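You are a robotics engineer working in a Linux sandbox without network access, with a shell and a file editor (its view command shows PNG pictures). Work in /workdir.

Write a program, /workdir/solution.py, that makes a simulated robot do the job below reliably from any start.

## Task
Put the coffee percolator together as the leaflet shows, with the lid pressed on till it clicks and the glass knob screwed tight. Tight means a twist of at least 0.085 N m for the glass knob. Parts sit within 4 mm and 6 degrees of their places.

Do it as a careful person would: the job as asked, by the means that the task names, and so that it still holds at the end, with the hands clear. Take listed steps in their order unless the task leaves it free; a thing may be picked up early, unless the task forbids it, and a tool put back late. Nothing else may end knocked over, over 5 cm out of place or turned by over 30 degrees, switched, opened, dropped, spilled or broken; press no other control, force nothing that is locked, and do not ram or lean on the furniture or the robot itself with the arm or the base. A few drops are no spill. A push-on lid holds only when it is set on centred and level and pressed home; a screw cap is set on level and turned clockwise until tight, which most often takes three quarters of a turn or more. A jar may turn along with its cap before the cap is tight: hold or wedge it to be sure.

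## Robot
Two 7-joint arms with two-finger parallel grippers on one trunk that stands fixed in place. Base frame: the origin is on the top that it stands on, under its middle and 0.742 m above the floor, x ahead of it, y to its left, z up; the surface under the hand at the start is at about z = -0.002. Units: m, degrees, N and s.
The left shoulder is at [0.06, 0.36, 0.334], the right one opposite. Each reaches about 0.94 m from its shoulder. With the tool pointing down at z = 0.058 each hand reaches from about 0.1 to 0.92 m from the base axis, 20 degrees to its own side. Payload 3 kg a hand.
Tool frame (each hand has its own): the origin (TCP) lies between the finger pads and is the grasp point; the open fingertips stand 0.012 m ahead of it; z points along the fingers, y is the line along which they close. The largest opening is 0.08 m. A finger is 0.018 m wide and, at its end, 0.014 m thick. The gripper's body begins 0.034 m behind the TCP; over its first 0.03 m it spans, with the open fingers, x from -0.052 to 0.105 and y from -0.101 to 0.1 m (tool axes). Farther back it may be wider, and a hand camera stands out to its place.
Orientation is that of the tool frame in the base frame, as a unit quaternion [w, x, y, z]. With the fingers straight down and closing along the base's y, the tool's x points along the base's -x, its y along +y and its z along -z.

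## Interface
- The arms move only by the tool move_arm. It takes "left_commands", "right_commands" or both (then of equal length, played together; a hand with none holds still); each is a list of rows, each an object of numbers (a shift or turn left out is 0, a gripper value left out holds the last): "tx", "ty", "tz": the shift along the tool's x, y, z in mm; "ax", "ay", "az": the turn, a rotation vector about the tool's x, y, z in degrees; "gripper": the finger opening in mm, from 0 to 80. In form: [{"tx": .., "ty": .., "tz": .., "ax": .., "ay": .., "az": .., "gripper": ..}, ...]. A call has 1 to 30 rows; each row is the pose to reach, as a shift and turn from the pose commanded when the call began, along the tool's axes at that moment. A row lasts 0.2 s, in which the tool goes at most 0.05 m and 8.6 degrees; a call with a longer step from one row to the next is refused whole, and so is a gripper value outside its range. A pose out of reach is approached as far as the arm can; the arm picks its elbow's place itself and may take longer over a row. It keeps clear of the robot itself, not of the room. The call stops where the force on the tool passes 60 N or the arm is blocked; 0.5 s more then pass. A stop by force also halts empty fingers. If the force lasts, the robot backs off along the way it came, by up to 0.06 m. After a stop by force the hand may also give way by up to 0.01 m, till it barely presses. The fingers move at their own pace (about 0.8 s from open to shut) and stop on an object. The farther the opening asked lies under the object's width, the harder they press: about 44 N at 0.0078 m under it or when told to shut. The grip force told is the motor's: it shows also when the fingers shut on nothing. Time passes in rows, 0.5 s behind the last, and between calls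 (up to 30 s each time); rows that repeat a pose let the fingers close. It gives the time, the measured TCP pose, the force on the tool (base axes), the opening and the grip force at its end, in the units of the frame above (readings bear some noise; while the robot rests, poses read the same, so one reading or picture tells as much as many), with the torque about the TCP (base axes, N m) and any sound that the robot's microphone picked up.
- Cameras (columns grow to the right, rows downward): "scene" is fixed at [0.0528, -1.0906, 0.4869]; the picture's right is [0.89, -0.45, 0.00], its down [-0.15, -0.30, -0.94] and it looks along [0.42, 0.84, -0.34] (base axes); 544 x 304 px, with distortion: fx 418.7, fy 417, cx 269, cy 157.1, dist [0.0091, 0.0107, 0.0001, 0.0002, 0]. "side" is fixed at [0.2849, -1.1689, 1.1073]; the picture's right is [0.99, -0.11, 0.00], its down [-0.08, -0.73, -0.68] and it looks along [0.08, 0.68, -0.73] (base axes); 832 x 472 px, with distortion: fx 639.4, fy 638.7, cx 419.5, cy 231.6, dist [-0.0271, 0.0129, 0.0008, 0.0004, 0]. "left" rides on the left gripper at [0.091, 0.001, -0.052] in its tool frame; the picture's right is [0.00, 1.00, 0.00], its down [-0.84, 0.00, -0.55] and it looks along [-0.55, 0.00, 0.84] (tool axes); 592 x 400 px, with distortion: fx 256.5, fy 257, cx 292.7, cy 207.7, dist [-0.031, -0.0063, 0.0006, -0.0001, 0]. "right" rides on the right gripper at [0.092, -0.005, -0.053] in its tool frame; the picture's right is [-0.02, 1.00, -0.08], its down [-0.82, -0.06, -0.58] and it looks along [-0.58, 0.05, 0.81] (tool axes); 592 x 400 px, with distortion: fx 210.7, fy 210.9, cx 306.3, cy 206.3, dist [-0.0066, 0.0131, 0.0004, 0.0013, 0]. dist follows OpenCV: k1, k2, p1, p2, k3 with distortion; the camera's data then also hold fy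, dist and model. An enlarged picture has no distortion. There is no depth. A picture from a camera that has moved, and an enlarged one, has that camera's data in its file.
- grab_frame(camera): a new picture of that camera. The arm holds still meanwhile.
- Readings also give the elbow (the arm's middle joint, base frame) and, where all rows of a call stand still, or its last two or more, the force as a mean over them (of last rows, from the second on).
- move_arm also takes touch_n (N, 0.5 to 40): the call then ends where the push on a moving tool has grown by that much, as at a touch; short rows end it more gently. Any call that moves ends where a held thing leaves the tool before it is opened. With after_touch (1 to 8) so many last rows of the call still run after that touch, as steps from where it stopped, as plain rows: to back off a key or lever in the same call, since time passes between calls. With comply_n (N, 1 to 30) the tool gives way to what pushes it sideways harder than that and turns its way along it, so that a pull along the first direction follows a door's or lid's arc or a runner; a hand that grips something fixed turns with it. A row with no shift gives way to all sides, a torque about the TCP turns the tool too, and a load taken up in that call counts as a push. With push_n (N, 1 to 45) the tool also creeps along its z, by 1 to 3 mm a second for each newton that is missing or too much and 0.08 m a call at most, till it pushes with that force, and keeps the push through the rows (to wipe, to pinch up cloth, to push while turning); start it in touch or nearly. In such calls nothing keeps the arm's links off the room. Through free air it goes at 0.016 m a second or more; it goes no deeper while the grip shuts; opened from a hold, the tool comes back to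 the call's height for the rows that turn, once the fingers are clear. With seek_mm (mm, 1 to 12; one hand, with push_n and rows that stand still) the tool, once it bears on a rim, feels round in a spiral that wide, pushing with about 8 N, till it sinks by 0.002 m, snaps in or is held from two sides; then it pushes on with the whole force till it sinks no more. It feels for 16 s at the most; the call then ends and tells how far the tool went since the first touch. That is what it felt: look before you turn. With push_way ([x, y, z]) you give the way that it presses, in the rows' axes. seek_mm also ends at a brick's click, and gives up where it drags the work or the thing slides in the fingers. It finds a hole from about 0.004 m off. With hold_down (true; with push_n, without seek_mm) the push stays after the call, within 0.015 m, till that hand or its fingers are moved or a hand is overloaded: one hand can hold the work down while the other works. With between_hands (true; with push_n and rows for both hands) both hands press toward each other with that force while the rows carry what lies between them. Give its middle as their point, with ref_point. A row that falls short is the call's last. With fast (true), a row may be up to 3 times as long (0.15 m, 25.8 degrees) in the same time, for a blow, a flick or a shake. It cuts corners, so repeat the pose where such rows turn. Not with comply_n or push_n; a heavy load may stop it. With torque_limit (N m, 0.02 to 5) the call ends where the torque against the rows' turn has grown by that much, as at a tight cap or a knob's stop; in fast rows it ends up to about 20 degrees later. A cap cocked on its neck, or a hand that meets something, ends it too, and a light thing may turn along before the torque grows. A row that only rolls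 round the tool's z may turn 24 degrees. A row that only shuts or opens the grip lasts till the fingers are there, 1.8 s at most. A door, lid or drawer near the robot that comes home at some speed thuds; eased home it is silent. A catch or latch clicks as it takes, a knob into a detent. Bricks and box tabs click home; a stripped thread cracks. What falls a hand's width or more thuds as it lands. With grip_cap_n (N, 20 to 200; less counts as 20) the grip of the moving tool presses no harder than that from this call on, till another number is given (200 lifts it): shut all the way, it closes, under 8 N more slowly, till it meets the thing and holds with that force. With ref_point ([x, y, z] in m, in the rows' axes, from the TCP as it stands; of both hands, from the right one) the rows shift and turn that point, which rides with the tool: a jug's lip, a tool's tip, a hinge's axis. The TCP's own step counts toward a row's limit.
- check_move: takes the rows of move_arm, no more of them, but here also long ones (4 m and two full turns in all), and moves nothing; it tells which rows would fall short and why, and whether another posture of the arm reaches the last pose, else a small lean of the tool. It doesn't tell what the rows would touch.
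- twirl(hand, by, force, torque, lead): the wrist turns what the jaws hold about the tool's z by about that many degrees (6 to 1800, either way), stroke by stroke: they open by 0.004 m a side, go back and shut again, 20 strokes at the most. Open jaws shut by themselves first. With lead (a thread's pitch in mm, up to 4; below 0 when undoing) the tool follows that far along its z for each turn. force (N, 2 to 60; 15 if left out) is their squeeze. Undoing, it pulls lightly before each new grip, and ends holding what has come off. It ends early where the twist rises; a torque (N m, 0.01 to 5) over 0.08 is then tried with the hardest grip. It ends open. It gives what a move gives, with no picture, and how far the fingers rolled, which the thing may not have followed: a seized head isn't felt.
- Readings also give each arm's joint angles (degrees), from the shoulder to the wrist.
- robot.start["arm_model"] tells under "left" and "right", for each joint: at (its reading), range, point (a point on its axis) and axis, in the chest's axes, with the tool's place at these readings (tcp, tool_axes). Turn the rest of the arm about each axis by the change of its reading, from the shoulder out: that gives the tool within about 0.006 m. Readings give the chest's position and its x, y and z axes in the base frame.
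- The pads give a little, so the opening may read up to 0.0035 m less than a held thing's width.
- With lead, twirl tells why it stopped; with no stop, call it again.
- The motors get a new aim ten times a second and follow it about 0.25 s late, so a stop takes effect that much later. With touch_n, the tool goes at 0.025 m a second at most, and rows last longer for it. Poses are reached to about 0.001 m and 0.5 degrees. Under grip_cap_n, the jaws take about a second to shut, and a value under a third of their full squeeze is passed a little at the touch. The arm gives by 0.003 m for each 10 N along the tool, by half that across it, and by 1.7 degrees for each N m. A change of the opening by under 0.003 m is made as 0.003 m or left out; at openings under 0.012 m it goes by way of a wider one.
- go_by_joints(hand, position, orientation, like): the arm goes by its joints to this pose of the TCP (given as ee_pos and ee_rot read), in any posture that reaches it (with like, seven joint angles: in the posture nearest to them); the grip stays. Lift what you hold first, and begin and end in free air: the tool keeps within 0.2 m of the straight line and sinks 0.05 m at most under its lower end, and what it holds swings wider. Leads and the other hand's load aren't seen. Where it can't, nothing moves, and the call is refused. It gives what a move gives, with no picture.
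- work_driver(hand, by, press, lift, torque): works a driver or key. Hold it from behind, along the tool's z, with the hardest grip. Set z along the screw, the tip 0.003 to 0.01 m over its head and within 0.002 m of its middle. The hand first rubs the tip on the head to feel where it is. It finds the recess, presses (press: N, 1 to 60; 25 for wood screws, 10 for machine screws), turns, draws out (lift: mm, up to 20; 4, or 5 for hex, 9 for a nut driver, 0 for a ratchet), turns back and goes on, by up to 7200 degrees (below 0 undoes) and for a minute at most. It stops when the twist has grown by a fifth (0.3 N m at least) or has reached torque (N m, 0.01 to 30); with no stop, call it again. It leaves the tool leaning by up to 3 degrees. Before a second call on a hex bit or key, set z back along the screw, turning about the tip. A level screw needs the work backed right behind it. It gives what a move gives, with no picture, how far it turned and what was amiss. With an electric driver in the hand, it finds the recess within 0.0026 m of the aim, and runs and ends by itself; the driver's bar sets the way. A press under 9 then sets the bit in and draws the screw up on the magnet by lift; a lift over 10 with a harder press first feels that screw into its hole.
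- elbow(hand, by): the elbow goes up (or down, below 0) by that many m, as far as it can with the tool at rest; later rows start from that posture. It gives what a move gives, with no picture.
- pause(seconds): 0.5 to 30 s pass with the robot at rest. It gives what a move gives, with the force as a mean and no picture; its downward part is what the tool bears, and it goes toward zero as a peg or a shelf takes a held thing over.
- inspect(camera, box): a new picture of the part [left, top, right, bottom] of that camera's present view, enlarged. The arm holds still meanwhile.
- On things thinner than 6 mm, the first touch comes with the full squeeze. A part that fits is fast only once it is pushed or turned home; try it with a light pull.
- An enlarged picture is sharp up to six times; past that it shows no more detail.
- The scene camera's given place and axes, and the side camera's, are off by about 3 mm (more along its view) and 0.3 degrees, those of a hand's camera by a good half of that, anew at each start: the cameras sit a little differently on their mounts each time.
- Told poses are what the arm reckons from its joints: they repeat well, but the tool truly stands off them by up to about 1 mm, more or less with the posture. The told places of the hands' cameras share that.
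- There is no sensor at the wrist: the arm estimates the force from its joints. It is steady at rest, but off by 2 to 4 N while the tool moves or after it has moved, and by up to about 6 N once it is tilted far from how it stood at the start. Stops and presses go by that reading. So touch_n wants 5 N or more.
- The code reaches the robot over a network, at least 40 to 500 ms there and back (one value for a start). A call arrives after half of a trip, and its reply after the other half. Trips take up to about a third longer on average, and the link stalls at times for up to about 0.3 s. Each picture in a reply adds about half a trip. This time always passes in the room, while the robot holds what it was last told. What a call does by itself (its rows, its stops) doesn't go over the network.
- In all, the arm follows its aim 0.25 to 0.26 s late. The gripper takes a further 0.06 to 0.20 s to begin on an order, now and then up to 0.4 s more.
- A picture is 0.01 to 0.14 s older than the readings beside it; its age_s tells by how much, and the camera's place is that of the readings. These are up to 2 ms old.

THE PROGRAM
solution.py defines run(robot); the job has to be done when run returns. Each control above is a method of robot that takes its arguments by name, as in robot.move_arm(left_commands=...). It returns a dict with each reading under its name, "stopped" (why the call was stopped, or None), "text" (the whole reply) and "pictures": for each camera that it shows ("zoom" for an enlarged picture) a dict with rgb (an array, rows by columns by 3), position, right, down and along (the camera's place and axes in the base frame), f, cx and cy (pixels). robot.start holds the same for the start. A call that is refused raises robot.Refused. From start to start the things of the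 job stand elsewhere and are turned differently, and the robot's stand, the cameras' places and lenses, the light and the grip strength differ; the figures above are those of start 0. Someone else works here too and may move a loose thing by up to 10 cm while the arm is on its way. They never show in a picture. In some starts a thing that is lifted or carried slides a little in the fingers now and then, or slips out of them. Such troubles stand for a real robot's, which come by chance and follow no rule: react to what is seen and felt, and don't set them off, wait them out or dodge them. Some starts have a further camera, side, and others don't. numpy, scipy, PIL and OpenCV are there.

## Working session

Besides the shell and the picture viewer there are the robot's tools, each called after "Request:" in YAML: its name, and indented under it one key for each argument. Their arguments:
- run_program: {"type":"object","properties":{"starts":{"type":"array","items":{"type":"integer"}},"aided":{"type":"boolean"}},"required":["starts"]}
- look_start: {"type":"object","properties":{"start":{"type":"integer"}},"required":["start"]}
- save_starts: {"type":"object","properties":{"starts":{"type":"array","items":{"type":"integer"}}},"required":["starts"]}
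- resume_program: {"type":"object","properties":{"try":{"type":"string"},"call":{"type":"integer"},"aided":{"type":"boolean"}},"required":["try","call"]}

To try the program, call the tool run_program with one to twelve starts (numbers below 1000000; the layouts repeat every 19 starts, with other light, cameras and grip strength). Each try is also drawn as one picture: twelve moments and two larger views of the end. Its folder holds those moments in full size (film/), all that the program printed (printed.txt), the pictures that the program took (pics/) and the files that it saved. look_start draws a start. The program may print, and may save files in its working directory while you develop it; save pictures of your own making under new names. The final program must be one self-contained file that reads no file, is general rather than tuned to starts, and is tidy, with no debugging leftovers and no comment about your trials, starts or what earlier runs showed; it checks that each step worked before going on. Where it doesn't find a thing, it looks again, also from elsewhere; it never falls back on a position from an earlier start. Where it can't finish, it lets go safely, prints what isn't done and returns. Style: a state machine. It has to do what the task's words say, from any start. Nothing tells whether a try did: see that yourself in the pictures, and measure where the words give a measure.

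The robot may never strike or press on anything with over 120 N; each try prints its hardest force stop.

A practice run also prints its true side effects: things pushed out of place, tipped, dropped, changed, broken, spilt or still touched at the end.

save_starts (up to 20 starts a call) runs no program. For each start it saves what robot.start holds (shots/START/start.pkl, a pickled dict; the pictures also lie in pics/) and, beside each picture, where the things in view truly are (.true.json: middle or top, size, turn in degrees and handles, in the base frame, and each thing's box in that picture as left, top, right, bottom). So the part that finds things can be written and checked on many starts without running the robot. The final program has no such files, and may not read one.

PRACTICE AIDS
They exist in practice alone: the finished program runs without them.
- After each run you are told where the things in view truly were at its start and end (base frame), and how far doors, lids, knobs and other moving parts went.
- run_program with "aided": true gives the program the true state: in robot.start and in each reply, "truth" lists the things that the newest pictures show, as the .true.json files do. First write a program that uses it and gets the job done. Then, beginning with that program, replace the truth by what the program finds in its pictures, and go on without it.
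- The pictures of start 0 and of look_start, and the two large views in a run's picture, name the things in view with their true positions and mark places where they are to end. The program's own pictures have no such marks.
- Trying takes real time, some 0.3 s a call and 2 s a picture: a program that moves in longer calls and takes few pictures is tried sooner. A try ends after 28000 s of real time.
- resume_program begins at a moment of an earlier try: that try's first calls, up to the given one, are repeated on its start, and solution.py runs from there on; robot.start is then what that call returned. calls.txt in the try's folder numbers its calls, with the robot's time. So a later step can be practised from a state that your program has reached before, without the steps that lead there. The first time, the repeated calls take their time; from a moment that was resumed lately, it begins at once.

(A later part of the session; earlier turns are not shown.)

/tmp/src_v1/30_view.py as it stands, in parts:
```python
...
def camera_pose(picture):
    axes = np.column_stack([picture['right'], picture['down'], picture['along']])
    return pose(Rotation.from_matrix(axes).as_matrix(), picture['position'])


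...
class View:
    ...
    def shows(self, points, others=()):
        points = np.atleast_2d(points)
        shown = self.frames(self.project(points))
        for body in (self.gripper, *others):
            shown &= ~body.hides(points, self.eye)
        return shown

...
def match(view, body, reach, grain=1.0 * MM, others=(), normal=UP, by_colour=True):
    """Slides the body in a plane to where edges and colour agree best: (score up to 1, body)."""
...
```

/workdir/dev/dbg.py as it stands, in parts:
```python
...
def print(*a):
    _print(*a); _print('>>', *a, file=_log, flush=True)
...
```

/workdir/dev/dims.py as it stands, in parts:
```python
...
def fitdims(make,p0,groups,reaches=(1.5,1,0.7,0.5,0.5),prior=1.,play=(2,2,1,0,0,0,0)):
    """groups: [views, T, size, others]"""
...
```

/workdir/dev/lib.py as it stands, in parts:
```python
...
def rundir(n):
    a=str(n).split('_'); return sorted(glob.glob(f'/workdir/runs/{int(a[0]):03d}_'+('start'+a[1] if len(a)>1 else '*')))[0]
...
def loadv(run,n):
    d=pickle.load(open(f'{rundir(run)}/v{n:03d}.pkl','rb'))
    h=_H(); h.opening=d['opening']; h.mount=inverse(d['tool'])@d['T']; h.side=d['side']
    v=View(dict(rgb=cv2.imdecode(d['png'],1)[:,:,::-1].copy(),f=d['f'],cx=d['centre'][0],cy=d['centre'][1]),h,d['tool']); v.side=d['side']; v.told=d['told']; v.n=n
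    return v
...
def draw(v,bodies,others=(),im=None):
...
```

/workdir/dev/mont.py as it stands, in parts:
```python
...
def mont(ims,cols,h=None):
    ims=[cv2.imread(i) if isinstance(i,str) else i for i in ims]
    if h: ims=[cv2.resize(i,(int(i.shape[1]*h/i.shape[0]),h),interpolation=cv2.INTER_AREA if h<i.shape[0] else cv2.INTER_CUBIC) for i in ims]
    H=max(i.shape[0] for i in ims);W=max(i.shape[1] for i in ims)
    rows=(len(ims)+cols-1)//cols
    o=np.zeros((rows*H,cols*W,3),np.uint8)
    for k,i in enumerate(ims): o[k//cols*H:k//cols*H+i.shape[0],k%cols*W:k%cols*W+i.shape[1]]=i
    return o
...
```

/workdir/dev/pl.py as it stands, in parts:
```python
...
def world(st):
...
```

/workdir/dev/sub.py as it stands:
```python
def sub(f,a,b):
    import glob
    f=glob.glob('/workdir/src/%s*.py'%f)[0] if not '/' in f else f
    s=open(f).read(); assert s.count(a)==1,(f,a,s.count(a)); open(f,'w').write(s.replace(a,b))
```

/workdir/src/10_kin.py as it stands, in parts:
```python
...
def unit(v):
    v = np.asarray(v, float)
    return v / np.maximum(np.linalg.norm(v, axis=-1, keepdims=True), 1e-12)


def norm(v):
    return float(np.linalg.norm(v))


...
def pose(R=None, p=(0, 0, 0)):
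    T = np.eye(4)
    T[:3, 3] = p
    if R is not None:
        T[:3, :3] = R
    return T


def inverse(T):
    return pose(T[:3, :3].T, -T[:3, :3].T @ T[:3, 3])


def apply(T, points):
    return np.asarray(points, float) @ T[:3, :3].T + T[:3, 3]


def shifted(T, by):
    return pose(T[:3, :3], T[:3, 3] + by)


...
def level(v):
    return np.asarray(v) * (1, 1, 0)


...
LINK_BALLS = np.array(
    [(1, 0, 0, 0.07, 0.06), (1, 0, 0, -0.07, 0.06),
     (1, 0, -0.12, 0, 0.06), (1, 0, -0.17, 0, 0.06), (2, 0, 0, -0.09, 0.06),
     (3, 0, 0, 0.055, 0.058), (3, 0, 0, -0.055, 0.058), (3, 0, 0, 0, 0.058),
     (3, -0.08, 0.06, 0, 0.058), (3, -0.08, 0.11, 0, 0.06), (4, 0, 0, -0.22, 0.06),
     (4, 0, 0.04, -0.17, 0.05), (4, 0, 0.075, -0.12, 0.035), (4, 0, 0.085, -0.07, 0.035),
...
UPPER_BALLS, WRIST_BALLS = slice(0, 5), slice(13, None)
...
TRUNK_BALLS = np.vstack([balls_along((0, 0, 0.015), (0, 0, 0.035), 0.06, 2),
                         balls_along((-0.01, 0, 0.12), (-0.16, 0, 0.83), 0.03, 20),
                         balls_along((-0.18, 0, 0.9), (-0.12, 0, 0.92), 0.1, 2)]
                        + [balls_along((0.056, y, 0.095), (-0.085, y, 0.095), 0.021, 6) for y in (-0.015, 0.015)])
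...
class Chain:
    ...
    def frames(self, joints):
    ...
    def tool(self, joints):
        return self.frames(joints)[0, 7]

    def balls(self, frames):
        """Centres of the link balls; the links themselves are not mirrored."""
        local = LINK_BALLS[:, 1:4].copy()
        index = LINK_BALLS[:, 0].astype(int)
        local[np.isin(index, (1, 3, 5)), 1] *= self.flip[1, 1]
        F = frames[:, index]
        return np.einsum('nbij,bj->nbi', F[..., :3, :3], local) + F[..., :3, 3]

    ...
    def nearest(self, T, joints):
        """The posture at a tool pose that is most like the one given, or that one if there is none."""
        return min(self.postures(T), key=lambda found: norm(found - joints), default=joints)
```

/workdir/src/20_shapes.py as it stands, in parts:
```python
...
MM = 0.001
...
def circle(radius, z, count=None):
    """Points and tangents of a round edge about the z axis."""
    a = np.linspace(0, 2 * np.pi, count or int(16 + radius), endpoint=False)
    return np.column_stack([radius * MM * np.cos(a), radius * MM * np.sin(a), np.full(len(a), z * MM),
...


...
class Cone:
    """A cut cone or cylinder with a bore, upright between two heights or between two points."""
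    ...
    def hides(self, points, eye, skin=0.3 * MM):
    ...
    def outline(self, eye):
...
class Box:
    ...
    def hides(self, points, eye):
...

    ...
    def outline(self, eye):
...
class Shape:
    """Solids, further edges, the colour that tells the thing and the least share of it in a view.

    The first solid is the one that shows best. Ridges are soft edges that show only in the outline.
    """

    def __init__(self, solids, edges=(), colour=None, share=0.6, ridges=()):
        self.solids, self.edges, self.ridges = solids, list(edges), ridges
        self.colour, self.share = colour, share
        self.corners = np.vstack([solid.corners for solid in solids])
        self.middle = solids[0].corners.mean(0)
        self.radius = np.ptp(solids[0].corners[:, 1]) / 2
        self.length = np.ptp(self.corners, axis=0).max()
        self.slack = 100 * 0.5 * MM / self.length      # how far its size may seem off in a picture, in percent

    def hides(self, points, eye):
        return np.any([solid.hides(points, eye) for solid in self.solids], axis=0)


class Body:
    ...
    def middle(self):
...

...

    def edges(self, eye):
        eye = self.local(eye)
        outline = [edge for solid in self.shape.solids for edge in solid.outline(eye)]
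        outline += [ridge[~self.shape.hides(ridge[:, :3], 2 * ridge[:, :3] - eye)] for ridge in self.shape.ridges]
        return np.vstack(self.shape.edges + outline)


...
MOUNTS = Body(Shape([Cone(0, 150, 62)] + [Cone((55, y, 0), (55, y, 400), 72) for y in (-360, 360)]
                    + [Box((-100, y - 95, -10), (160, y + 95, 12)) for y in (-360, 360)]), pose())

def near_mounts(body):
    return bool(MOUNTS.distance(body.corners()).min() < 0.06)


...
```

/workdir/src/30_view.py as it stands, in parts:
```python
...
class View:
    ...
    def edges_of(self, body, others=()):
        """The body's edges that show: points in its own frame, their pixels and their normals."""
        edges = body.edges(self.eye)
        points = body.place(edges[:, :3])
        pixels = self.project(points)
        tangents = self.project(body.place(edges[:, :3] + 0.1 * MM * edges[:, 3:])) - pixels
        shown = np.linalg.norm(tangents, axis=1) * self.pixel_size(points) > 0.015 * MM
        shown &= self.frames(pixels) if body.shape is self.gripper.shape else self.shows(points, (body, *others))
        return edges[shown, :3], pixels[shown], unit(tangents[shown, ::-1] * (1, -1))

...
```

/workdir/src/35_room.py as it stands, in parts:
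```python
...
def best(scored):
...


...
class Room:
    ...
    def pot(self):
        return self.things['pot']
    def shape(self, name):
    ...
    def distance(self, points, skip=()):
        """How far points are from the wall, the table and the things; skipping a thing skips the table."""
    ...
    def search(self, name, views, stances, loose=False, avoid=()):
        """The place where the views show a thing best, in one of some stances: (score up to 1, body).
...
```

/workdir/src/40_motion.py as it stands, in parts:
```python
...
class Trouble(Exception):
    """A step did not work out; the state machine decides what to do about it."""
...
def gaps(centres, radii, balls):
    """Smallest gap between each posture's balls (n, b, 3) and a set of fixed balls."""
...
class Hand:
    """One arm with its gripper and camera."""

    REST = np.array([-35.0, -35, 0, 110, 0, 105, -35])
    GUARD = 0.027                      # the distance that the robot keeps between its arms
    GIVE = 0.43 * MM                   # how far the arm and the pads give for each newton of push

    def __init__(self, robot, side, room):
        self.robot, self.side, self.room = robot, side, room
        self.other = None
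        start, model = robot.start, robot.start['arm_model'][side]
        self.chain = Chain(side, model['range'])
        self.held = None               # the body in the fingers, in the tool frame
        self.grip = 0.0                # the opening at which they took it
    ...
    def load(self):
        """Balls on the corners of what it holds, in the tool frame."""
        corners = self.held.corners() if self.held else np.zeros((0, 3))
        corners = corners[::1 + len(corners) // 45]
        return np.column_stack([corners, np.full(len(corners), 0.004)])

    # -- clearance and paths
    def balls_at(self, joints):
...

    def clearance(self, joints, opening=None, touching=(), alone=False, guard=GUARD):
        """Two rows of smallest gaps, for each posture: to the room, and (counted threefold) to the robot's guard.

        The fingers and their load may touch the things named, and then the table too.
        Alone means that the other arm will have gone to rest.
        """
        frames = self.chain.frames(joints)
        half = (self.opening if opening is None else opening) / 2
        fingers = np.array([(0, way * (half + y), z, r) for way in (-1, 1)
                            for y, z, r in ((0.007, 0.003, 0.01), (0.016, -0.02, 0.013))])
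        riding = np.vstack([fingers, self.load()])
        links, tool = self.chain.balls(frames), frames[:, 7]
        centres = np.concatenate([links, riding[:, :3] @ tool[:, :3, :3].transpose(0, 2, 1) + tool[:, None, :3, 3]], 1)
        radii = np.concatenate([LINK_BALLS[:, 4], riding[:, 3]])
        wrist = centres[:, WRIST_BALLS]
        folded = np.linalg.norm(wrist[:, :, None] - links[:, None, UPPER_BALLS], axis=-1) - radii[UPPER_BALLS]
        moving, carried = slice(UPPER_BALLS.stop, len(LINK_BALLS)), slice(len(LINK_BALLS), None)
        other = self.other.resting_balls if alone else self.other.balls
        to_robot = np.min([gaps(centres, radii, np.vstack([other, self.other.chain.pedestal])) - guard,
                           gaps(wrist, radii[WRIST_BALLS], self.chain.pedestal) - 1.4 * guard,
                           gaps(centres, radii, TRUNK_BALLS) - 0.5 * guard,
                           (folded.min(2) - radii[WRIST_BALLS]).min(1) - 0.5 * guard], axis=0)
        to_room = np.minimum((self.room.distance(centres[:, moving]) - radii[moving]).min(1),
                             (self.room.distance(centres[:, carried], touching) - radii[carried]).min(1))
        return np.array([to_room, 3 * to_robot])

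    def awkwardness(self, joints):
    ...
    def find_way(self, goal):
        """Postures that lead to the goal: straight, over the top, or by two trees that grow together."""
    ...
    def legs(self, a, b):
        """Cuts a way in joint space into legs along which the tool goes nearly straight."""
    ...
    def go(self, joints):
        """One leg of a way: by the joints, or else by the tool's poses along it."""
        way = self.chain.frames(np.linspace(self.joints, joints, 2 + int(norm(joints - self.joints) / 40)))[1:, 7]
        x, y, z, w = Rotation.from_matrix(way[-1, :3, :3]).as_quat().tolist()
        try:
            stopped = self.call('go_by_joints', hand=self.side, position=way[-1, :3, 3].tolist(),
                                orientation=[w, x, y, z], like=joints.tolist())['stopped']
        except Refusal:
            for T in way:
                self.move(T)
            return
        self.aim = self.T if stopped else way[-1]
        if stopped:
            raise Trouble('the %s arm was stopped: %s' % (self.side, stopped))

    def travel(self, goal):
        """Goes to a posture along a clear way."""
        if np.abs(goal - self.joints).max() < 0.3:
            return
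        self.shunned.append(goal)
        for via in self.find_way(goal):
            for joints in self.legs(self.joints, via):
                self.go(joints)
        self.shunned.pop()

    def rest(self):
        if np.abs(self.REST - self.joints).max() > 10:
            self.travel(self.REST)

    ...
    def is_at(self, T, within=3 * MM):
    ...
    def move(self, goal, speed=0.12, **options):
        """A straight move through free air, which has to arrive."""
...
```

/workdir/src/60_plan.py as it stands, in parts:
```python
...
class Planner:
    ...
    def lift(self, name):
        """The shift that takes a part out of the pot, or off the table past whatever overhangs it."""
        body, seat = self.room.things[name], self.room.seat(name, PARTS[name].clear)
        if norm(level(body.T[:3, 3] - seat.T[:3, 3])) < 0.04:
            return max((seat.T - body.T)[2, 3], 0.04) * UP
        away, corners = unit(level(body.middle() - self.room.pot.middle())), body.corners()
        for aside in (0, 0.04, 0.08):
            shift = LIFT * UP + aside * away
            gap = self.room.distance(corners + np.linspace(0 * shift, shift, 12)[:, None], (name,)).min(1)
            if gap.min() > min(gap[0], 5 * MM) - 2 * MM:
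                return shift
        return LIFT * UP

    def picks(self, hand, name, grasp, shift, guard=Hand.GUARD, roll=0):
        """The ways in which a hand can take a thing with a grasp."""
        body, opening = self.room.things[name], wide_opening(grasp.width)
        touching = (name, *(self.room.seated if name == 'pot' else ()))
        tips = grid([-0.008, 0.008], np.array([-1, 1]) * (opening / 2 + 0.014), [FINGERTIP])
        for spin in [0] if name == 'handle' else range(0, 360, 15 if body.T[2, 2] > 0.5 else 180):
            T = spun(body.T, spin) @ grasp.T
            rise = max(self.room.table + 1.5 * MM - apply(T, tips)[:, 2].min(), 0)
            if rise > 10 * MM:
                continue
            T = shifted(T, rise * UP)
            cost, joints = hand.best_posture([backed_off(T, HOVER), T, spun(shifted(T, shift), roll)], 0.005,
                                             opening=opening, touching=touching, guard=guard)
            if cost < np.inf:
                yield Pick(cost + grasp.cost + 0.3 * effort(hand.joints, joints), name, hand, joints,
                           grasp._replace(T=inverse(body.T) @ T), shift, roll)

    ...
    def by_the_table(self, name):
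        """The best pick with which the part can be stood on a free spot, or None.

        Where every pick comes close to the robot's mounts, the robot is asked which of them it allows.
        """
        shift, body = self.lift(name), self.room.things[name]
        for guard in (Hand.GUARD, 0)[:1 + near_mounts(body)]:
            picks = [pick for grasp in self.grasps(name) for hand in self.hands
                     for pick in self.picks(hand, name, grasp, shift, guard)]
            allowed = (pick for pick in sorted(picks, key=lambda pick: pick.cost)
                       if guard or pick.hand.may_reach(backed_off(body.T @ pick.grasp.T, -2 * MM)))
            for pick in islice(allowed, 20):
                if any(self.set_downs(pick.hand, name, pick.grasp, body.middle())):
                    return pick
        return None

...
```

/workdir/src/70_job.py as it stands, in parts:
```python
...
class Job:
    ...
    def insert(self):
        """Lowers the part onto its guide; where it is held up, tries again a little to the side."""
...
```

```bash
cd /workdir/dev; cat > g.py <<'E'
from pl import *
import ast
room,P=world(6); room.things={}
seen=set()
for f in sorted(glob.glob('/workdir/runs/0[23]*/log.txt')):
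    for l in open(f):
        m=re.match(r'(\d+) move (\w) t \S+ (\[.*?\]) .* op (\S+) .* q (\[.*?\]).*would meet (the other[^;]*);',l)
        if not m: continue
        q=np.array(ast.literal_eval(m[5]),float); q+=0.5*np.sign(q); p=np.array(ast.literal_eval(m[3]))
        key=(m[2],tuple((p*50).round()))
        if key in seen: continue
        seen.add(key)
        h=P.hands[m[2]=='r']; F=h.chain.frames(q)[0]; S=h.other.chain.shoulder
        rel=lambda x:'(%d,%d,%d|%d)'%(*((x-S)*1000),norm(level(x-S))*1000)
        print(f.split('/')[3][:3],m[1],'elb',rel(F[3,:3,3]),'wr',rel(F[5,:3,3]),'j7',rel(F[6,:3,3]),'tcp',rel(F[7,:3,3]),'cam',rel(apply(F[7],(0.09,0,-0.055))),'ends',rel(apply(F[7],(0,0.1,-0.07))),rel(apply(F[7],(0,-0.1,-0.07))),'bul',rel(h.balls_at(q)[14,:3]))
E
python3 g.py; python3 - <<'E'
import pickle
d=pickle.load(open('/workdir/runs/031_start6/chk.pkl','rb')); print(len(d)); print(d[0][-1]); print(d[5][-1])
E
ls ../runs/033_start7/film
```

```text
026 598 elb (51,534,263|536) wr (117,254,-3|280) j7 (98,184,-52|208) tcp (237,245,-193|341) cam (256,252,-90|360) ends (229,132,-146|265) (150,316,-145|350) bul (167,217,29|274)
030 474 elb (59,587,292|590) wr (121,235,130|264) j7 (118,147,127|189) tcp (168,153,-73|228) cam (68,145,-41|160) ends (143,251,-4|289) (159,51,-6|168) bul (189,232,147|300)
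033 77 elb (54,580,290|582) wr (84,260,63|274) j7 (113,177,60|211) tcp (61,166,-139|177) cam (-8,145,-63|145) ends (51,266,-70|271) (106,74,-73|129) bul (148,283,45|320)
033 178 elb (213,473,20|519) wr (224,81,6|238) j7 (208,-5,3|208) tcp (199,4,-203|199) cam (283,40,-149|286) ends (245,-88,-139|260) (160,91,-127|184) bul (293,68,3|301)
033 204 elb (202,465,27|507) wr (221,76,-24|234) j7 (208,-10,-24|208) tcp (207,-10,-231|208) cam (279,44,-177|282) ends (269,-89,-161|283) (146,68,-161|162) bul (291,65,-25|298)
033 231 elb (199,463,27|504) wr (233,76,-35|245) j7 (222,-10,-37|223) tcp (224,-6,-244|224) cam (305,-45,-189|308) ends (181,-98,-176|206) (266,82,-172|278) bul (302,68,-35|310)
033 409 elb (181,458,71|492) wr (207,67,98|218) j7 (195,-20,98|196) tcp (197,-19,-108|198) cam (285,-38,-52|287) ends (175,-117,-39|211) (218,78,-38|231) bul (276,57,99|282)
92
left hand would fall short: row 13, 14, 15, 16, 17, 18, 19, 20, 21, 22, 23, 24, 25, 26, 27, 28, 29, 30 (row 13: the arm would meet the other arm; short by 0.011 m and 0.0 degrees; no clear posture reaches the last pose from here)
left hand would fall short: row 21, 22, 23, 24, 25, 26, 27, 28, 29, 30 (row 21: the arm would meet the robot's body; short by 0.008 m and 0.0 degrees; no clear posture reaches the last pose from here; it does with the tool turned by [-19.0, 20.0, -12.0] degrees about the base axes)
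00_0s.png
01_42s.png
02_98s.png
03_130s.png
04_185s.png
05_261s.png
06_362s.png
07_510s.png
08_701s.png
09_827s.png
10_968s.png
11_1091s.png
```

```bash
cd /workdir/dev; cat > g2.py <<'E'
from pl import *
ims=[]
for st in (0,7,3,5):
    room,P=world(st); S=P.hands[0].robot.start
    for cam in ('side','scene'):
        if cam not in S['pictures']: continue
        p=S['pictures'][cam]; k=2 if cam=='scene' else 1.3; im=cv2.resize(p['rgb'][:,:,::-1],None,fx=k,fy=k); T=camera_pose(p)
        for h in P.hands:
            for i,b in enumerate(h.balls[:20]):
                l=apply(inverse(T),b[:3]); px=(p['f']*l[:2]/l[2]+(p['cx'],p['cy']))*k
                cv2.circle(im,tuple(px.astype(int)),int(k*p['f']*b[3]/l[2]),(0,0,255) if i in (12,13,14) else (0,255,0),1)
        ims.append(im)
cv2.imwrite('/workdir/pics/a.png',mont(ims[:4],2,500))
E
python3 g2.py
```

```text
(no output)
```

View /workdir/pics/a.png

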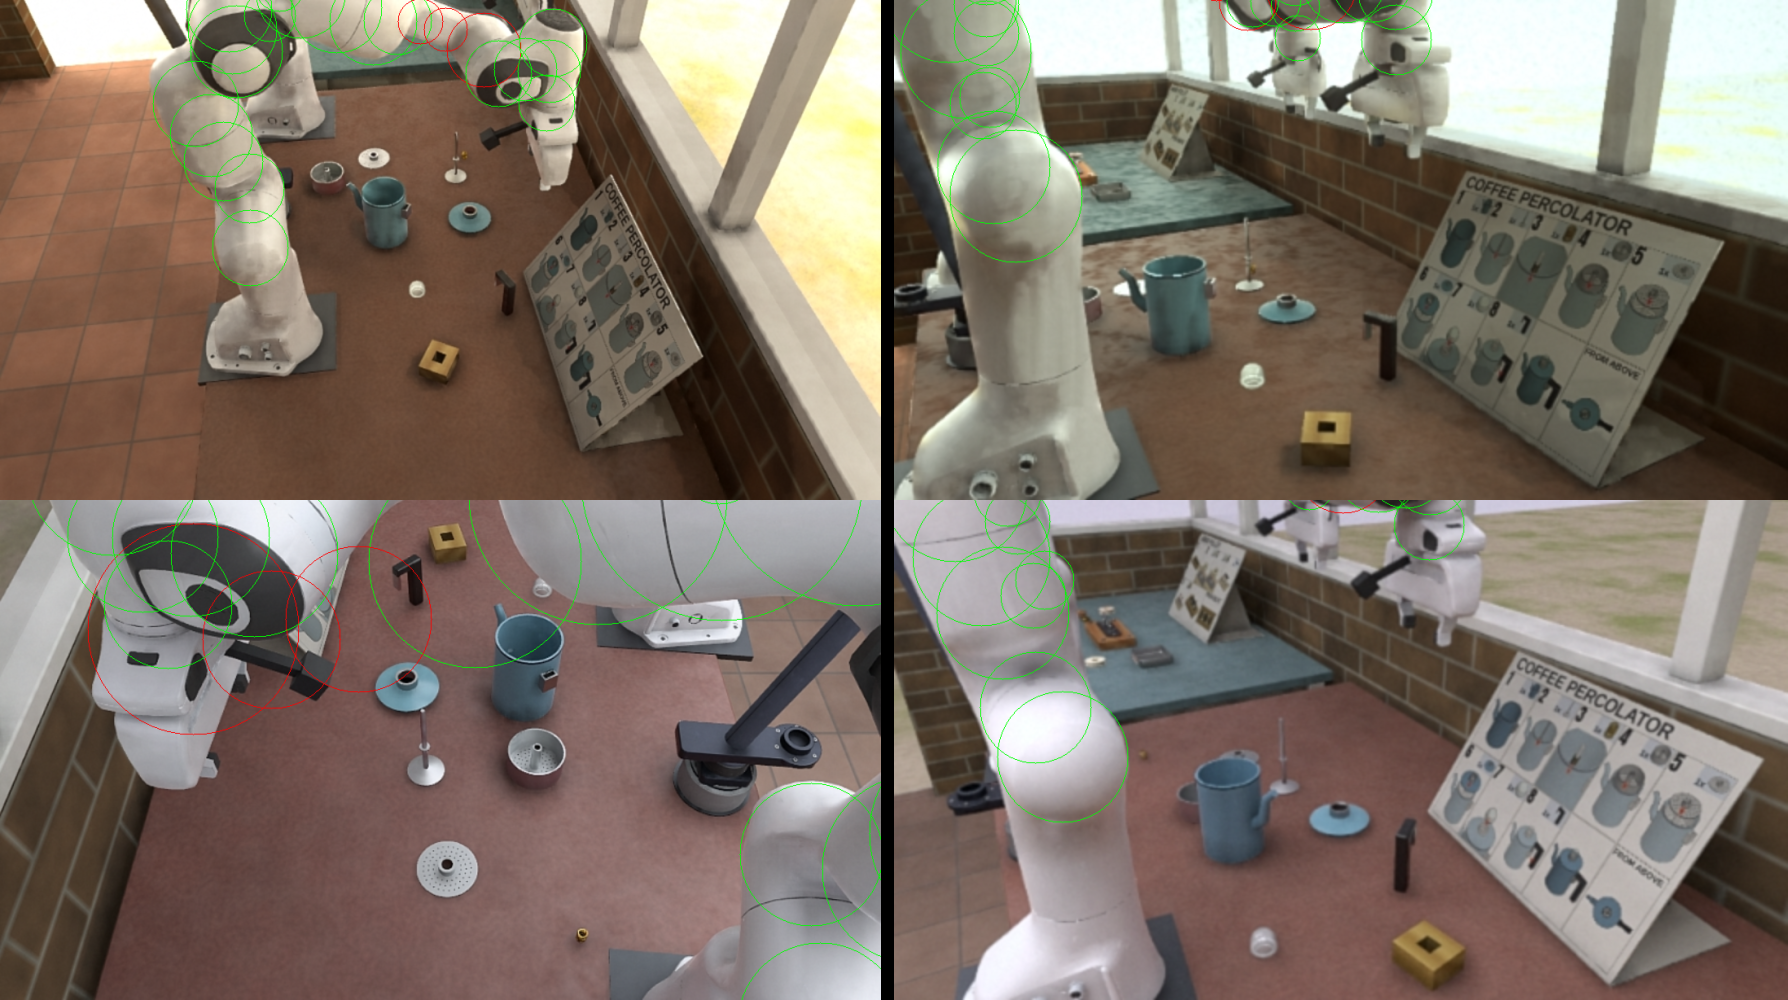

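View /workdir/runs/033_start7/film/06_362s.png

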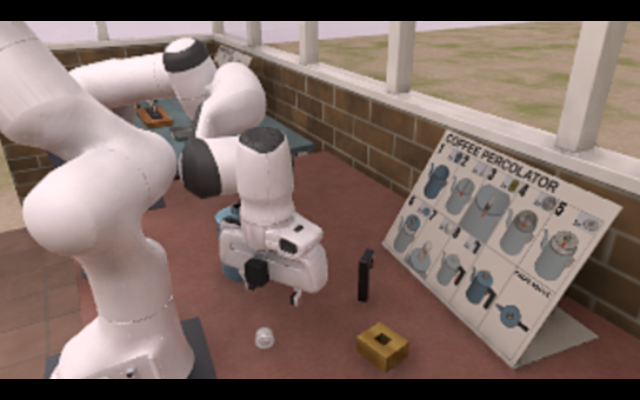

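```bash
cd /workdir && python3 - <<'E'
import sys; sys.path.insert(0,'dev')
from sub import sub
sub('10','''        """Centres of the link balls; the links themselves are not mirrored."""
        local = LINK_BALLS[:, 1:4].copy()
        index = LINK_BALLS[:, 0].astype(int)
        local[np.isin(index, (1, 3, 5)), 1] *= self.flip[1, 1]
        F = frames[:, index]
        return np.einsum('nbij,bj->nbi', F[..., :3, :3], local) + F[..., :3, 3]
''','''        """Centres of the link balls."""
        F = frames[:, LINK_BALLS[:, 0].astype(int)]
        return np.einsum('nbij,bj->nbi', F[..., :3, :3], apply(self.flip, LINK_BALLS[:, 1:4])) + F[..., :3, 3]
''')
E
cd dev; sed -i 's/for st in (0,7,3,5)/for st in (7,3,5,9,10,12)/; s/for cam in (.side.,.scene.)/for cam in ("side",)/; s/,2,500/,2,380/' g2.py; python3 g2.py; cat > g.py <<'E'
from pl import *
import ast
room,P=world(6); room.things={}
seen=set()
def gap(h,q,other):
    B=h.balls_at(q)
    O=np.vstack([h.other.resting_balls,h.other.chain.pedestal]) if other else np.vstack([h.chain.pedestal,h.other.chain.pedestal,TRUNK_BALLS])
    D=np.linalg.norm(B[:,None,:3]-O[:,:3],axis=-1)-B[:,3:]-O[:,3]; D[:5]=1
    i,j=np.unravel_index(D.argmin(),D.shape)
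    return round(D.min()*1000),int(i),int(j)
for f in sorted(glob.glob('/workdir/runs/0*/log.txt')):
    for l in open(f):
        m=re.match(r'(\d+) move (\w) t \S+ (\[.*?\]) .* op (\S+) .* q (\[.*?\]).*would meet ([^;]*);',l)
        if not m: continue
        q=np.array(ast.literal_eval(m[5]),float); q+=0.5*np.sign(q); p=np.array(ast.literal_eval(m[3]))
        key=(m[2],tuple((p*50).round()))
        if key in seen: continue
        seen.add(key)
        print(f.split('/')[3],m[1],m[2],m[6],gap(P.hands[m[2]=='r'],q,'other' in m[6]))
d=pickle.load(open('/workdir/runs/031_start6/chk.pkl','rb'))
out={}
for side,q,qo,aim,goal,row,why,short,t in d:
    h=P.hands[side=='right']
    if 'meet' not in why: continue
    for k in range(1,row+1):
        T=shifted(aim,(goal-aim)[:3,3]*k/30-(short*unit((goal-aim)[:3,3]) if k==row else 0)); q=h.chain.nearest(T,q)
    out.setdefault((side,why),[]).append(gap(h,q,'other' in why))
for k,v in out.items(): print(k,sorted(v))
E
python3 g.py
```

```text
026_start5 598 l the other arm (12, 18, 0)
028_start6 409 r the robot's body (46, 30, 9)
028_start6 548 r the robot's body (69, 39, 4)
030_start6 474 l the other arm (17, 39, 0)
033_start25 77 l the other arm (4, 23, 0)
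033_start7 178 l the other arm (2, 14, 0)
033_start7 204 l the other arm (-1, 14, 0)
033_start7 231 l the other arm (11, 14, 0)
033_start7 409 l the other arm (20, 14, 0)
('left', 'the arm would meet the other arm') [(-54, 14, 0), (-4, 14, 0), (-3, 14, 0), (-2, 29, 0), (-1, 14, 0), (4, 14, 0), (5, 14, 0), (5, 39, 0), (7, 14, 0), (7, 41, 0), (8, 41, 0), (12, 18, 0), (16, 18, 0), (17, 39, 0), (18, 18, 0), (18, 18, 0), (19, 20, 0), (20, 17, 0), (20, 19, 0), (20, 20, 0), (21, 17, 0), (22, 20, 0), (23, 17, 0), (23, 39, 0), (24, 24, 0), (25, 17, 0), (25, 17, 0), (25, 17, 0), (27, 30, 0)]
('left', "the arm would meet the robot's body") [(-57, 11, 34), (-43, 13, 32), (-19, 12, 33), (-17, 18, 37), (-15, 18, 34), (-14, 14, 30), (-12, 11, 36), (-2, 11, 36), (-1, 11, 35), (-1, 15, 31), (24, 15, 28), (39, 41, 15), (40, 38, 15), (40, 41, 14)]
('right', "the arm would meet the robot's body") [(-53, 14, 29), (-19, 13, 31), (-16, 14, 32), (-12, 14, 34), (14, 39, 8), (26, 39, 6), (34, 39, 8), (37, 23, 3), (37, 39, 2), (38, 13, 8), (38, 13, 8), (38, 13, 8), (40, 13, 8), (42, 13, 8), (44, 13, 8), (46, 30, 54), (51, 29, 3), (52, 14, 8), (52, 14, 8), (56, 29, 3), (61, 14, 34), (96, 13, 8), (114, 13, 8)]
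```

View /workdir/pics/a.png

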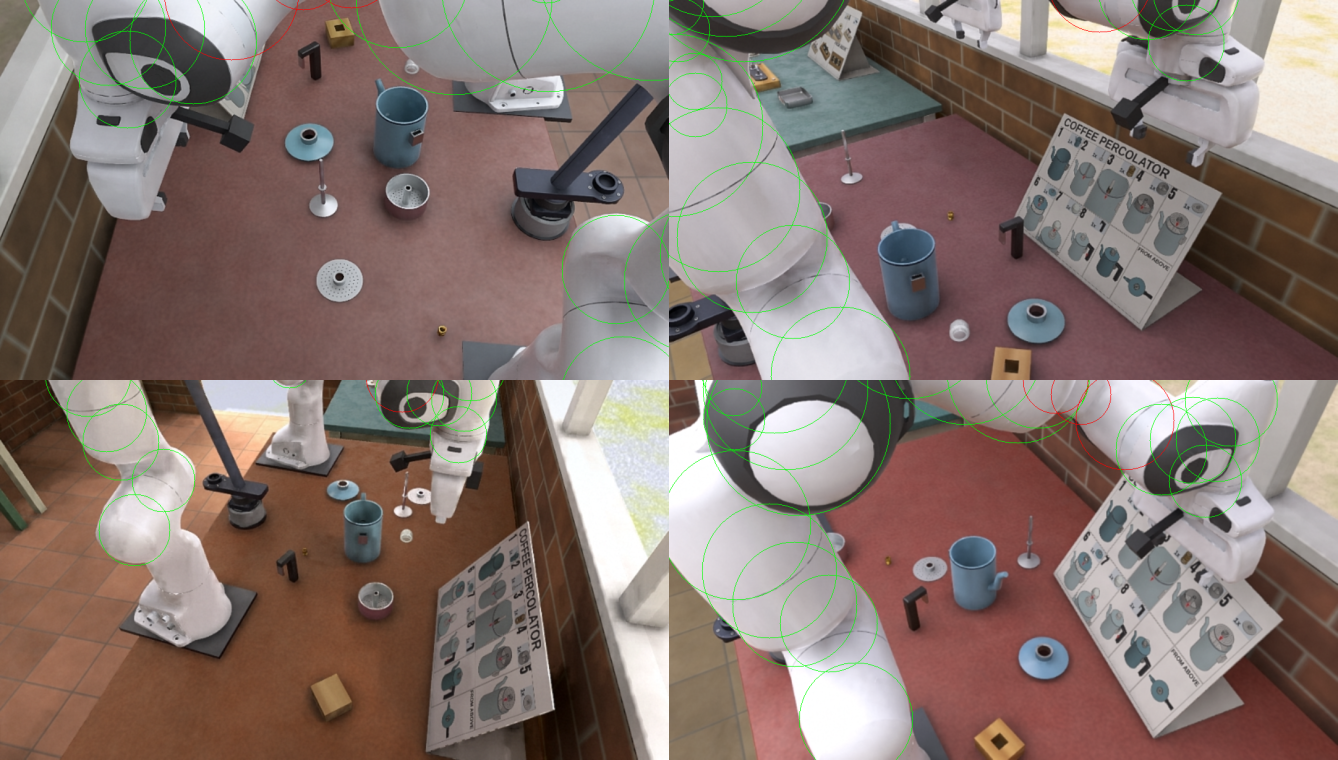

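```bash
cd /workdir && python3 - <<'E'
import sys; sys.path.insert(0,'dev')
from sub import sub
sub('40','''        """Two rows of smallest gaps, for each posture: to the room, and (counted threefold) to the robot's guard.
''','''        """Two rows of smallest gaps, for each posture: to anything, and (counted threefold) to the robot's guard.
''')
sub('40','''        to_robot = np.min([gaps(centres, radii, np.vstack([other, self.other.chain.pedestal])) - guard,
                           gaps(wrist, radii[WRIST_BALLS], self.chain.pedestal) - 1.4 * guard,
                           gaps(centres, radii, TRUNK_BALLS) - 0.5 * guard,
                           (folded.min(2) - radii[WRIST_BALLS]).min(1) - 0.5 * guard], axis=0)
''','''        to_robot = np.array([gaps(centres, radii, other), gaps(centres, radii, TRUNK_BALLS),
                             gaps(wrist, radii[WRIST_BALLS], np.vstack([self.chain.pedestal, self.other.chain.pedestal])),
                             (folded.min(2) - radii[WRIST_BALLS]).min(1)]).T
''')
sub('40','''        return np.array([to_room, 3 * to_robot])
''','''        return np.array([np.minimum(to_room, to_robot.min(1)), 3 * (to_robot - guarded * self.GUARD).min(1)])
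''')
sub('40','alone=False, guard=GUARD)','alone=False, guarded=True)')
sub('40','''    GUARD = 0.027                      # the distance that the robot keeps between its arms
''','''    GUARD = np.array([27, 14, 38, 14]) * MM       # kept from the other arm, trunk, pedestals and upper arm
''')
sub('60','guard=Hand.GUARD, roll=0','guarded=True, roll=0')
sub('60','guard=guard)','guarded=guarded)')
sub('60','for guard in (Hand.GUARD, 0)[','for guarded in (True, False)[')
sub('60','grasp, shift, guard)]','grasp, shift, guarded)]')
sub('60','if guard or pick','if guarded or pick')
sub('40','''        """Balls on the corners of what it holds, in the tool frame."""
        corners = self.held.corners() if self.held else np.zeros((0, 3))
        corners = corners[::1 + len(corners) // 45]
        return np.column_stack([corners, np.full(len(corners), 0.004)])
''','''        """Balls on the corners and in the middle of what it holds, in the tool frame."""
        if not self.held:
            return []
        corners = self.held.corners()
        return [(*at, 0.004) for at in corners[::1 + len(corners) // 45]] + [(*self.held.middle(), 0.014)]
''')
sub('40','np.vstack([fingers, self.load()])','np.vstack([fingers, *self.load()])')
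sub('40','''        way = self.chain.frames(np.linspace(self.joints, joints, 2 + int(norm(joints - self.joints) / 40)))[1:, 7]
        x, y, z, w''','''        postures = np.linspace(self.joints, joints, 2 + int(norm(joints - self.joints) / 20))[1:]
        way = self.chain.frames(postures)[:, 7]
        x, y, z, w''')
sub('40','''            for T in way:
                self.move(T)
            return
''','''            for posture, T in zip(postures, way):
                self.move(T)
                if self.is_off(posture):
                    break
            return
''')
sub('40','''        """Goes to a posture along a clear way."""
        if np.abs(goal - self.joints).max() < 0.3:
            return
        self.shunned.append(goal)
        for via in self.find_way(goal):
            for joints in self.legs(self.joints, via):
                self.go(joints)
        self.shunned.pop()

    def rest(self):
        if np.abs(self.REST - self.joints).max() > 10:
''','''        """Goes to a posture along a clear way, which is planned anew where the arm strays from it."""
        if not self.is_off(goal, 0.3):
            return
        self.shunned.append(goal)
        for _ in range(4):
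            way = [self.joints] + self.find_way(goal)
            for joints in (leg for a, b in zip(way, way[1:]) for leg in self.legs(a, b)):
                self.go(joints)
                if self.is_off(joints):
                    break
            if self.is_at(self.chain.tool(goal), 8 * MM):
                self.shunned.pop()
                return
        raise Trouble('the %s arm does not keep to its way' % self.side)

    def is_off(self, joints, degrees=20):
        return np.abs(joints - self.joints).max() > degrees

    def rest(self):
        if self.is_off(self.REST, 10):
''')
sub('60','''        away, corners = unit(level(body.middle() - self.room.pot.middle())), body.corners()
        for aside in (0, 0.04, 0.08):
''','''        pillars = [self.room.pot.middle(), np.zeros(3)] + [hand.chain.shoulder for hand in self.hands]
        away, corners = unit(min((level(body.middle() - at) for at in pillars), key=norm)), body.corners()
        for aside in (0.04, 0, 0.08) if MOUNTS.distance(corners).min() < 0.03 else (0, 0.04, 0.08):
''')
sub('20','''    return bool(MOUNTS.distance(body.corners()).min() < 0.06)''','''    return bool(MOUNTS.distance(body.corners()).min() < within)''')
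sub('20','def near_mounts(body)','def near_mounts(body, within=0.06)')
sub('60','if MOUNTS.distance(corners).min() < 0.03 else','if near_mounts(body, 0.03) else')
E
grep -h ' dq' runs/033*/log.txt runs/028*/log.txt | sed 's/.* dq//' | awk '{print int($1/3)*3}' | sort -n | uniq -c | tr '\n' ';'; echo; grep -E 'fit \w+ knob' runs/0{28,33}*/log.txt | awk '{print substr($1,6,11),$3,$5,$7}' | tr '\n' ';' | sed 's/_start/_/g'; cat dev/dims.py dev/f.py
```

```text
    720 0;     74 3;     18 6;     12 9;      1 12;      1 21;      1 24;      1 30;
028_10 take v61 1.00;028_10 take v62 0.94;028_10 see_held v63 0.77;028_10 see_seated v68 0.96;028_12 take v54 0.94;028_12 take v55 0.93;028_12 see_held v56 0.95;028_12 see_seated v61 0.84;028_16 take v66 0.92;028_16 take v67 0.90;028_16 see_held v68 0.98;028_16 see_seated v73 0.92;028_6/ take v68 0.94;028_6/ take v69 0.94;028_6/ see_held v70 0.98;028_6/ locate v77 0.89;028_6/ take v78 0.76;028_6/ take v79 0.60;028_6/ see_held v80 0.55;028_6/ see_held v80 0.84;028_6/ see_held v80 0.87;028_6/ see_held v80 0.88;028_6/ locate v87 0.89;028_6/ take v88 0.86;028_6/ take v89 0.74;028_6/ see_seated v92 1.00;033_11 take v54 1.00;033_11 take v55 0.94;033_11 take v55 0.95;033_11 take v55 0.96;033_11 see_held v56 0.92;033_11 see_seated v61 0.92;033_20 take v54 0.96;033_20 take v55 0.95;033_20 take v55 0.95;033_20 see_held v56 0.95;033_20 see_held v59 0.95;033_20 see_held v60 0.97;033_20 see_held v61 0.95;033_20 locate v66 0.97;033_20 take v67 0.90;033_20 take v68 0.82;033_20 take v68 0.88;033_20 locate v74 0.96;033_20 take v75 0.98;033_20 take v76 0.91;033_20 see_seated v79 0.96;033_25 take v83 0.48;033_25 locate v88 0.92;033_25 take v89 0.96;033_25 take v90 0.94;033_25 take v90 0.94;033_25 take v90 0.94;033_25 see_held v91 0.81;033_25 locate v98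 0.80;033_25 take v99 0.43;033_25 locate v121 0.80;033_25 locate v126 0.45;033_25 locate v168 0.99;033_25 take v169 0.87;033_25 take v170 0.76;033_25 take v170 0.78;033_25 see_seated v173 0.90;033_7/ locate v58 0.80;033_7/ locate v63 0.84;033_7/ locate v85 0.90;033_7/ locate v93 0.81;033_7/ locate v115 0.85;033_7/ locate v120 0.89;033_7/ locate v145 0.86;033_7/ locate v150 0.76;033_7/ locate v155 0.89;033_7/ locate v177 0.88;from lib import *
def fitdims(make,p0,groups,reaches=(1.5,1,0.7,0.5,0.5),prior=1.,play=(2,2,1,0,0,0,0)):
    """groups: [views, T, size, others]"""
    p=np.array(p0,float); items=[[vs,Body(make(p),T,s),oth] for vs,T,s,oth in groups]
    for reach in reaches:
        S=make(p); Sn=[make(p+0.001*(np.arange(len(p))==i)) for i in range(len(p))]
        Hh=np.eye(len(p))/prior**2; g=-(p-p0)/prior**2; ags=[]
        for it in items:
            vs,b,oth=it; b.shape=S
            _,b=fit(vs,b,play,others=oth,reach=1); it[1]=b
            for v in vs:
                ag,bv=fit([v],b,(.3,.3,.3,0,0,0,0),others=oth,reach=0.7); ags.append(ag)
                E0=bv.edges(v.eye); P=bv.place(E0[:,:3]); px=v.project(P)
                tg=v.project(bv.place(E0[:,:3]+1e-4*E0[:,3:]))-px; nr=unit(tg[:,::-1]*(1,-1)); gr=v.pixel_size(P)
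                k=v.shows(P,[bv,*oth])&(np.linalg.norm(tg,axis=1)*gr>0.015*MM)
                span=max(reach*MM/np.median(gr),2); off,pl=v.nearest_edges(px,nr,span)
                try: J=np.column_stack([((v.project(bv.place(Body(s,bv.T,bv.size).edges(v.eye)[:,:3]))-px)*nr).sum(1)/0.001 for s in Sn])
                except ValueError: continue
                w=k*pl/(1+(off/(0.6*span))**2)**2
                Jv=np.column_stack([((v.project(P+1e-5*e)-px)*nr).sum(1)/0.01 for e in np.eye(3)])
                A=J.T@(J*w[:,None]); Bm=J.T@(Jv*w[:,None]); C=np.linalg.inv(Jv.T@(Jv*w[:,None])+np.eye(3)*5)
                Hh+=A-Bm@C@Bm.T; g+=J.T@(off*w)-Bm@C@(Jv.T@(off*w))
        p+=np.linalg.solve(Hh,g); print(reach,np.round(ags,2),p.round(2))
    return p,items
if __name__=='__main__':
    mk=lambda p: Shape([Cone(2.5, 44, 42, bore=39.4), Cone(0, 3, 40, outlined=False),
                     Cone(3, 51, p[7], bore=4.6)],
                    [circle(p[0], 44), circle(p[1], 44), circle(42, p[2], 30), circle(p[3], p[4], 16), circle(p[5],p[6],16)], 'pal', 0.45)
    G=[([loadv('23_3',34),loadv('23_3',35)],pose(p=(.2012,.2606,-.0032)),1.002,[]),
       ([loadv('23_5',34),loadv('23_5',35)],pose(p=(.4475,-.2124,-.0098)),.977,[]),
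       ([loadv('23_3',40)],pose(p=(.276,-.0822,.0821)),1.002,[Body(SHAPES['pot'],pose(p=(.2767,-.0833,-.0034)),1.002),Body(SHAPES['stem'],pose(p=(.2753,-.0825,.001)),1.002)])]
    p0=[42,39.4,2.5,4.6,52,7,51,7]
    v=G[1][0][0]; b=Body(mk(p0),G[1][1],.977)
    for gr in (0.3,0.6): 
        sc,bb=match(v,b,0.012,gr*MM,by_colour=False); print(sc,bb.T[:3,3])
    G[1]=(G[1][0],bb.T,.977,[])
    p,items=fitdims(mk,p0,G)
    cv2.imwrite('/workdir/pics/a.png',mont([draw(v,[b],o) for vs,b,o in items for v in vs][:4],2,400))
    for vs,b,o in items: print(b.T[:3,3])
from lib import *
ims=[]
for a in sys.argv[3:]:
    if '_' in a: run=a; continue
    d=rundir(run); n=int(a)
    ims.append(cv2.imread(f'{d}/f{n:03d}.jpg') if n>0 and glob.glob(f'{d}/f{n:03d}.jpg') else bgr(loadv(run,abs(n))))
cv2.imwrite('/workdir/pics/a.png',mont(ims,int(sys.argv[1]),int(sys.argv[2])))
```

```bash
cd /workdir/dev; python3 f.py 4 270 28_10 61 63 28_6 79 80 33_25 90 91 170 98 33_20 68 33_7 150 33_25 121 168
```

```text
(no output)
```

View /workdir/pics/a.png

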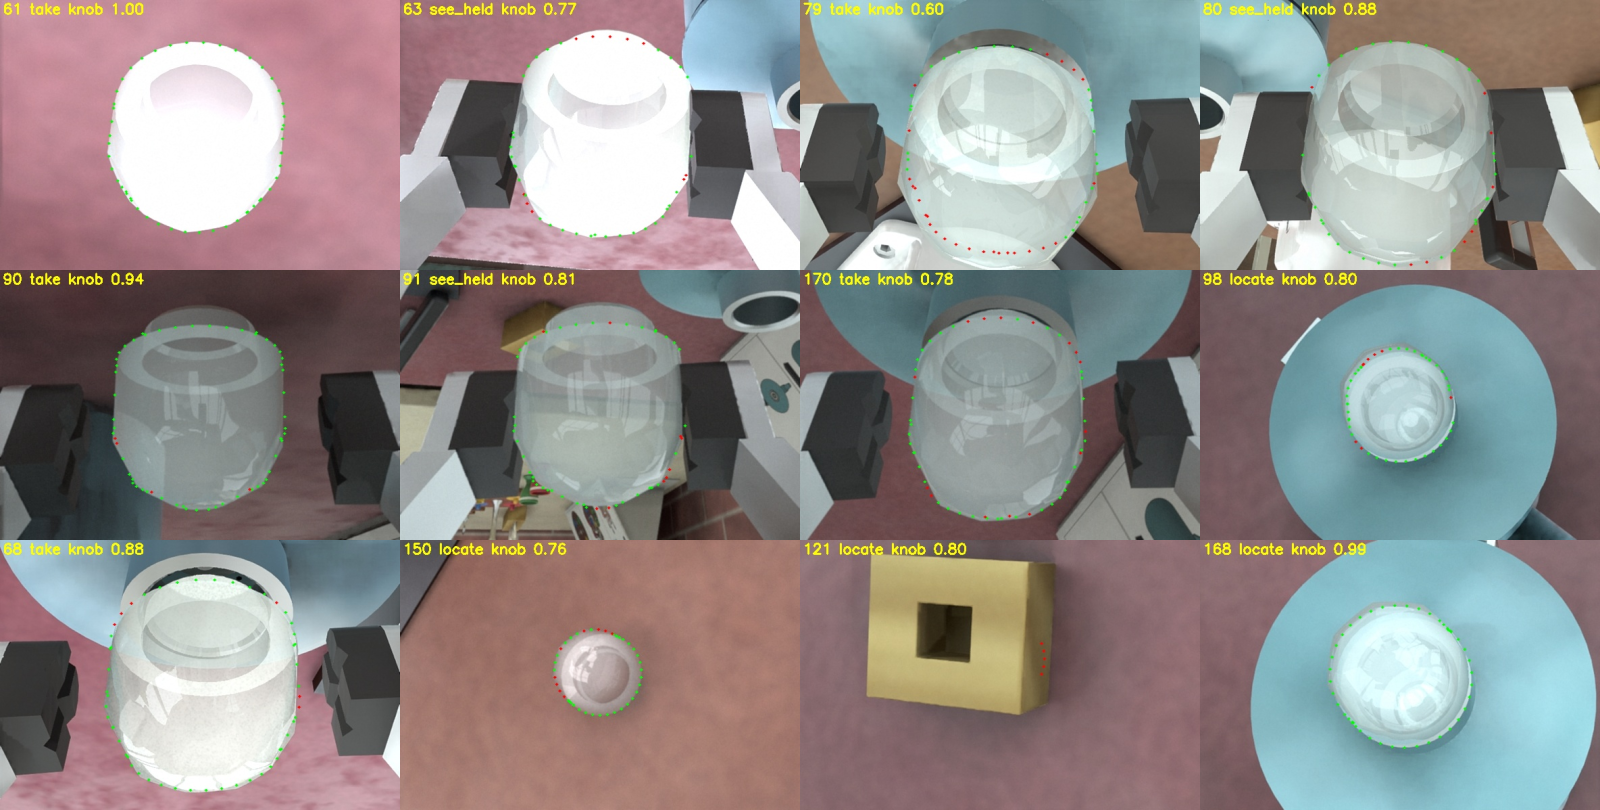

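```bash
cd /workdir && python3 - <<'E'
import sys; sys.path.insert(0,'dev')
from sub import sub
sub('20','''    The first solid is the one that shows best. Ridges are soft edges that show only in the outline.
    """

    def __init__(self, solids, edges=(), colour=None, share=0.6, ridges=()):
        self.solids, self.edges, self.ridges = solids, list(edges), ridges
''','''    The first solid is the one that shows best. Ridges are soft edges that show only in the outline,
    and inner edges show through glass.
    """

    def __init__(self, solids, edges=(), colour=None, share=0.6, ridges=(), inner=()):
        self.solids, self.edges, self.ridges, self.inner = solids, list(edges), ridges, inner
''')
sub('20','''    def edges(self, eye):
        eye = self.local(eye)
''','''    def edges(self, eye):
        """Points and tangents, in its own frame, of the edges that it does not hide itself."""
        eye = self.local(eye)
''')
sub('20','''        return np.vstack(self.shape.edges + outline)
''','''        edges = np.vstack(self.shape.edges + outline)
        return np.vstack([edges[~self.shape.hides(edges[:, :3], eye)], *self.shape.inner])
''')
sub('30','''        edges = body.edges(self.eye)
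''','''        fingers = body.shape is self.gripper.shape
        edges = np.vstack(body.shape.edges) if fingers else body.edges(self.eye)
''')
sub('30','self.frames(pixels) if body.shape is self.gripper.shape else self.shows(points, (body, *others))','self.frames(pixels) if fingers else self.shows(points, others)')
E
cd dev; cat > k.py <<'E'
from dims import *
def logged(run,n):
    l=[l for l in open(rundir(run)+'/log.txt') if ' v%d ag'%n in l and 'knob' in l][-1]
    return pose(p=np.array(re.search(r'at \[(.*?)\]',l)[1].split(),float)*MM), float(l.split()[-1])
mk=lambda p: Shape([Cone(p[8], p[1], p[9], p[0]), Cone(0, p[8], p[6]), Cone(p[1], p[3], p[0], p[2]), Cone(p[3], p[5], p[2], p[4])],
                  [circle(p[6], 0)], 'pale', ridges=[circle(p[0], p[1],33), circle(p[2], p[3],28), circle(p[4], p[5], 8)], inner=[circle(p[9],p[8],34),circle(p[7],p[8],20)])
if __name__=='__main__':
  G=[([loadv(r,n-1),loadv(r,n)],*logged(r,n),[]) for r,n in (('28_10',62),('28_12',55),('28_16',67),('28_6',69),('33_11',55),('33_20',55),('33_25',90))]
  p,items=fitdims(mk,[17,22,12.5,30,3,34,13.2,12.5,8,18.1],G)
  cv2.imwrite('/workdir/pics/a.png',mont([draw(v,[b],o) for vs,b,o in items for v in vs][6:],4,300))
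  for vs,b,o in items: print(b.T[:3,3],b.size)
E
python3 k.py
```

```text
1.5 [0.72 0.54 0.96 0.82 0.88 0.87 0.88 0.82 1.   0.9  0.97 0.87 0.88 0.75] [16.96 22.02 12.45 29.59  3.43 33.65 13.1  12.5   7.32 18.1 ]
1 [0.71 0.58 0.98 0.87 0.92 0.88 0.88 0.94 1.   0.91 0.97 0.9  0.93 0.89] [16.91 22.02 12.3  29.42  3.55 33.38 12.95 12.5   7.02 18.11]
0.7 [0.72 0.68 0.98 0.98 0.92 0.97 0.96 0.98 1.   1.   0.97 0.97 1.   0.95] [16.88 22.09 12.19 29.4   3.64 33.27 12.82 12.5   6.96 18.1 ]
0.5 [0.7  0.69 0.98 0.99 0.92 0.96 0.97 0.98 1.   0.99 0.98 0.98 1.   0.96] [16.87 22.11 12.12 29.4   4.02 33.08 12.71 12.5   6.93 18.08]
0.5 [0.69 0.69 0.98 0.97 0.92 0.96 0.98 0.97 0.99 1.   0.99 0.98 1.   0.95] [16.86 22.19 12.06 29.44  4.23 33.   12.63 12.5   6.96 18.06]
[ 0.3885 -0.4693  0.0006] 0.994
[ 0.1976 -0.0727 -0.002 ] 0.941
[ 0.3773  0.0688 -0.003 ] 0.96
[ 0.3537 -0.0585 -0.0053] 0.97
[ 0.3637 -0.3589 -0.0055] 0.981
[ 0.4673  0.1658 -0.009 ] 0.972
[ 0.3544 -0.0583 -0.0047] 0.971
```

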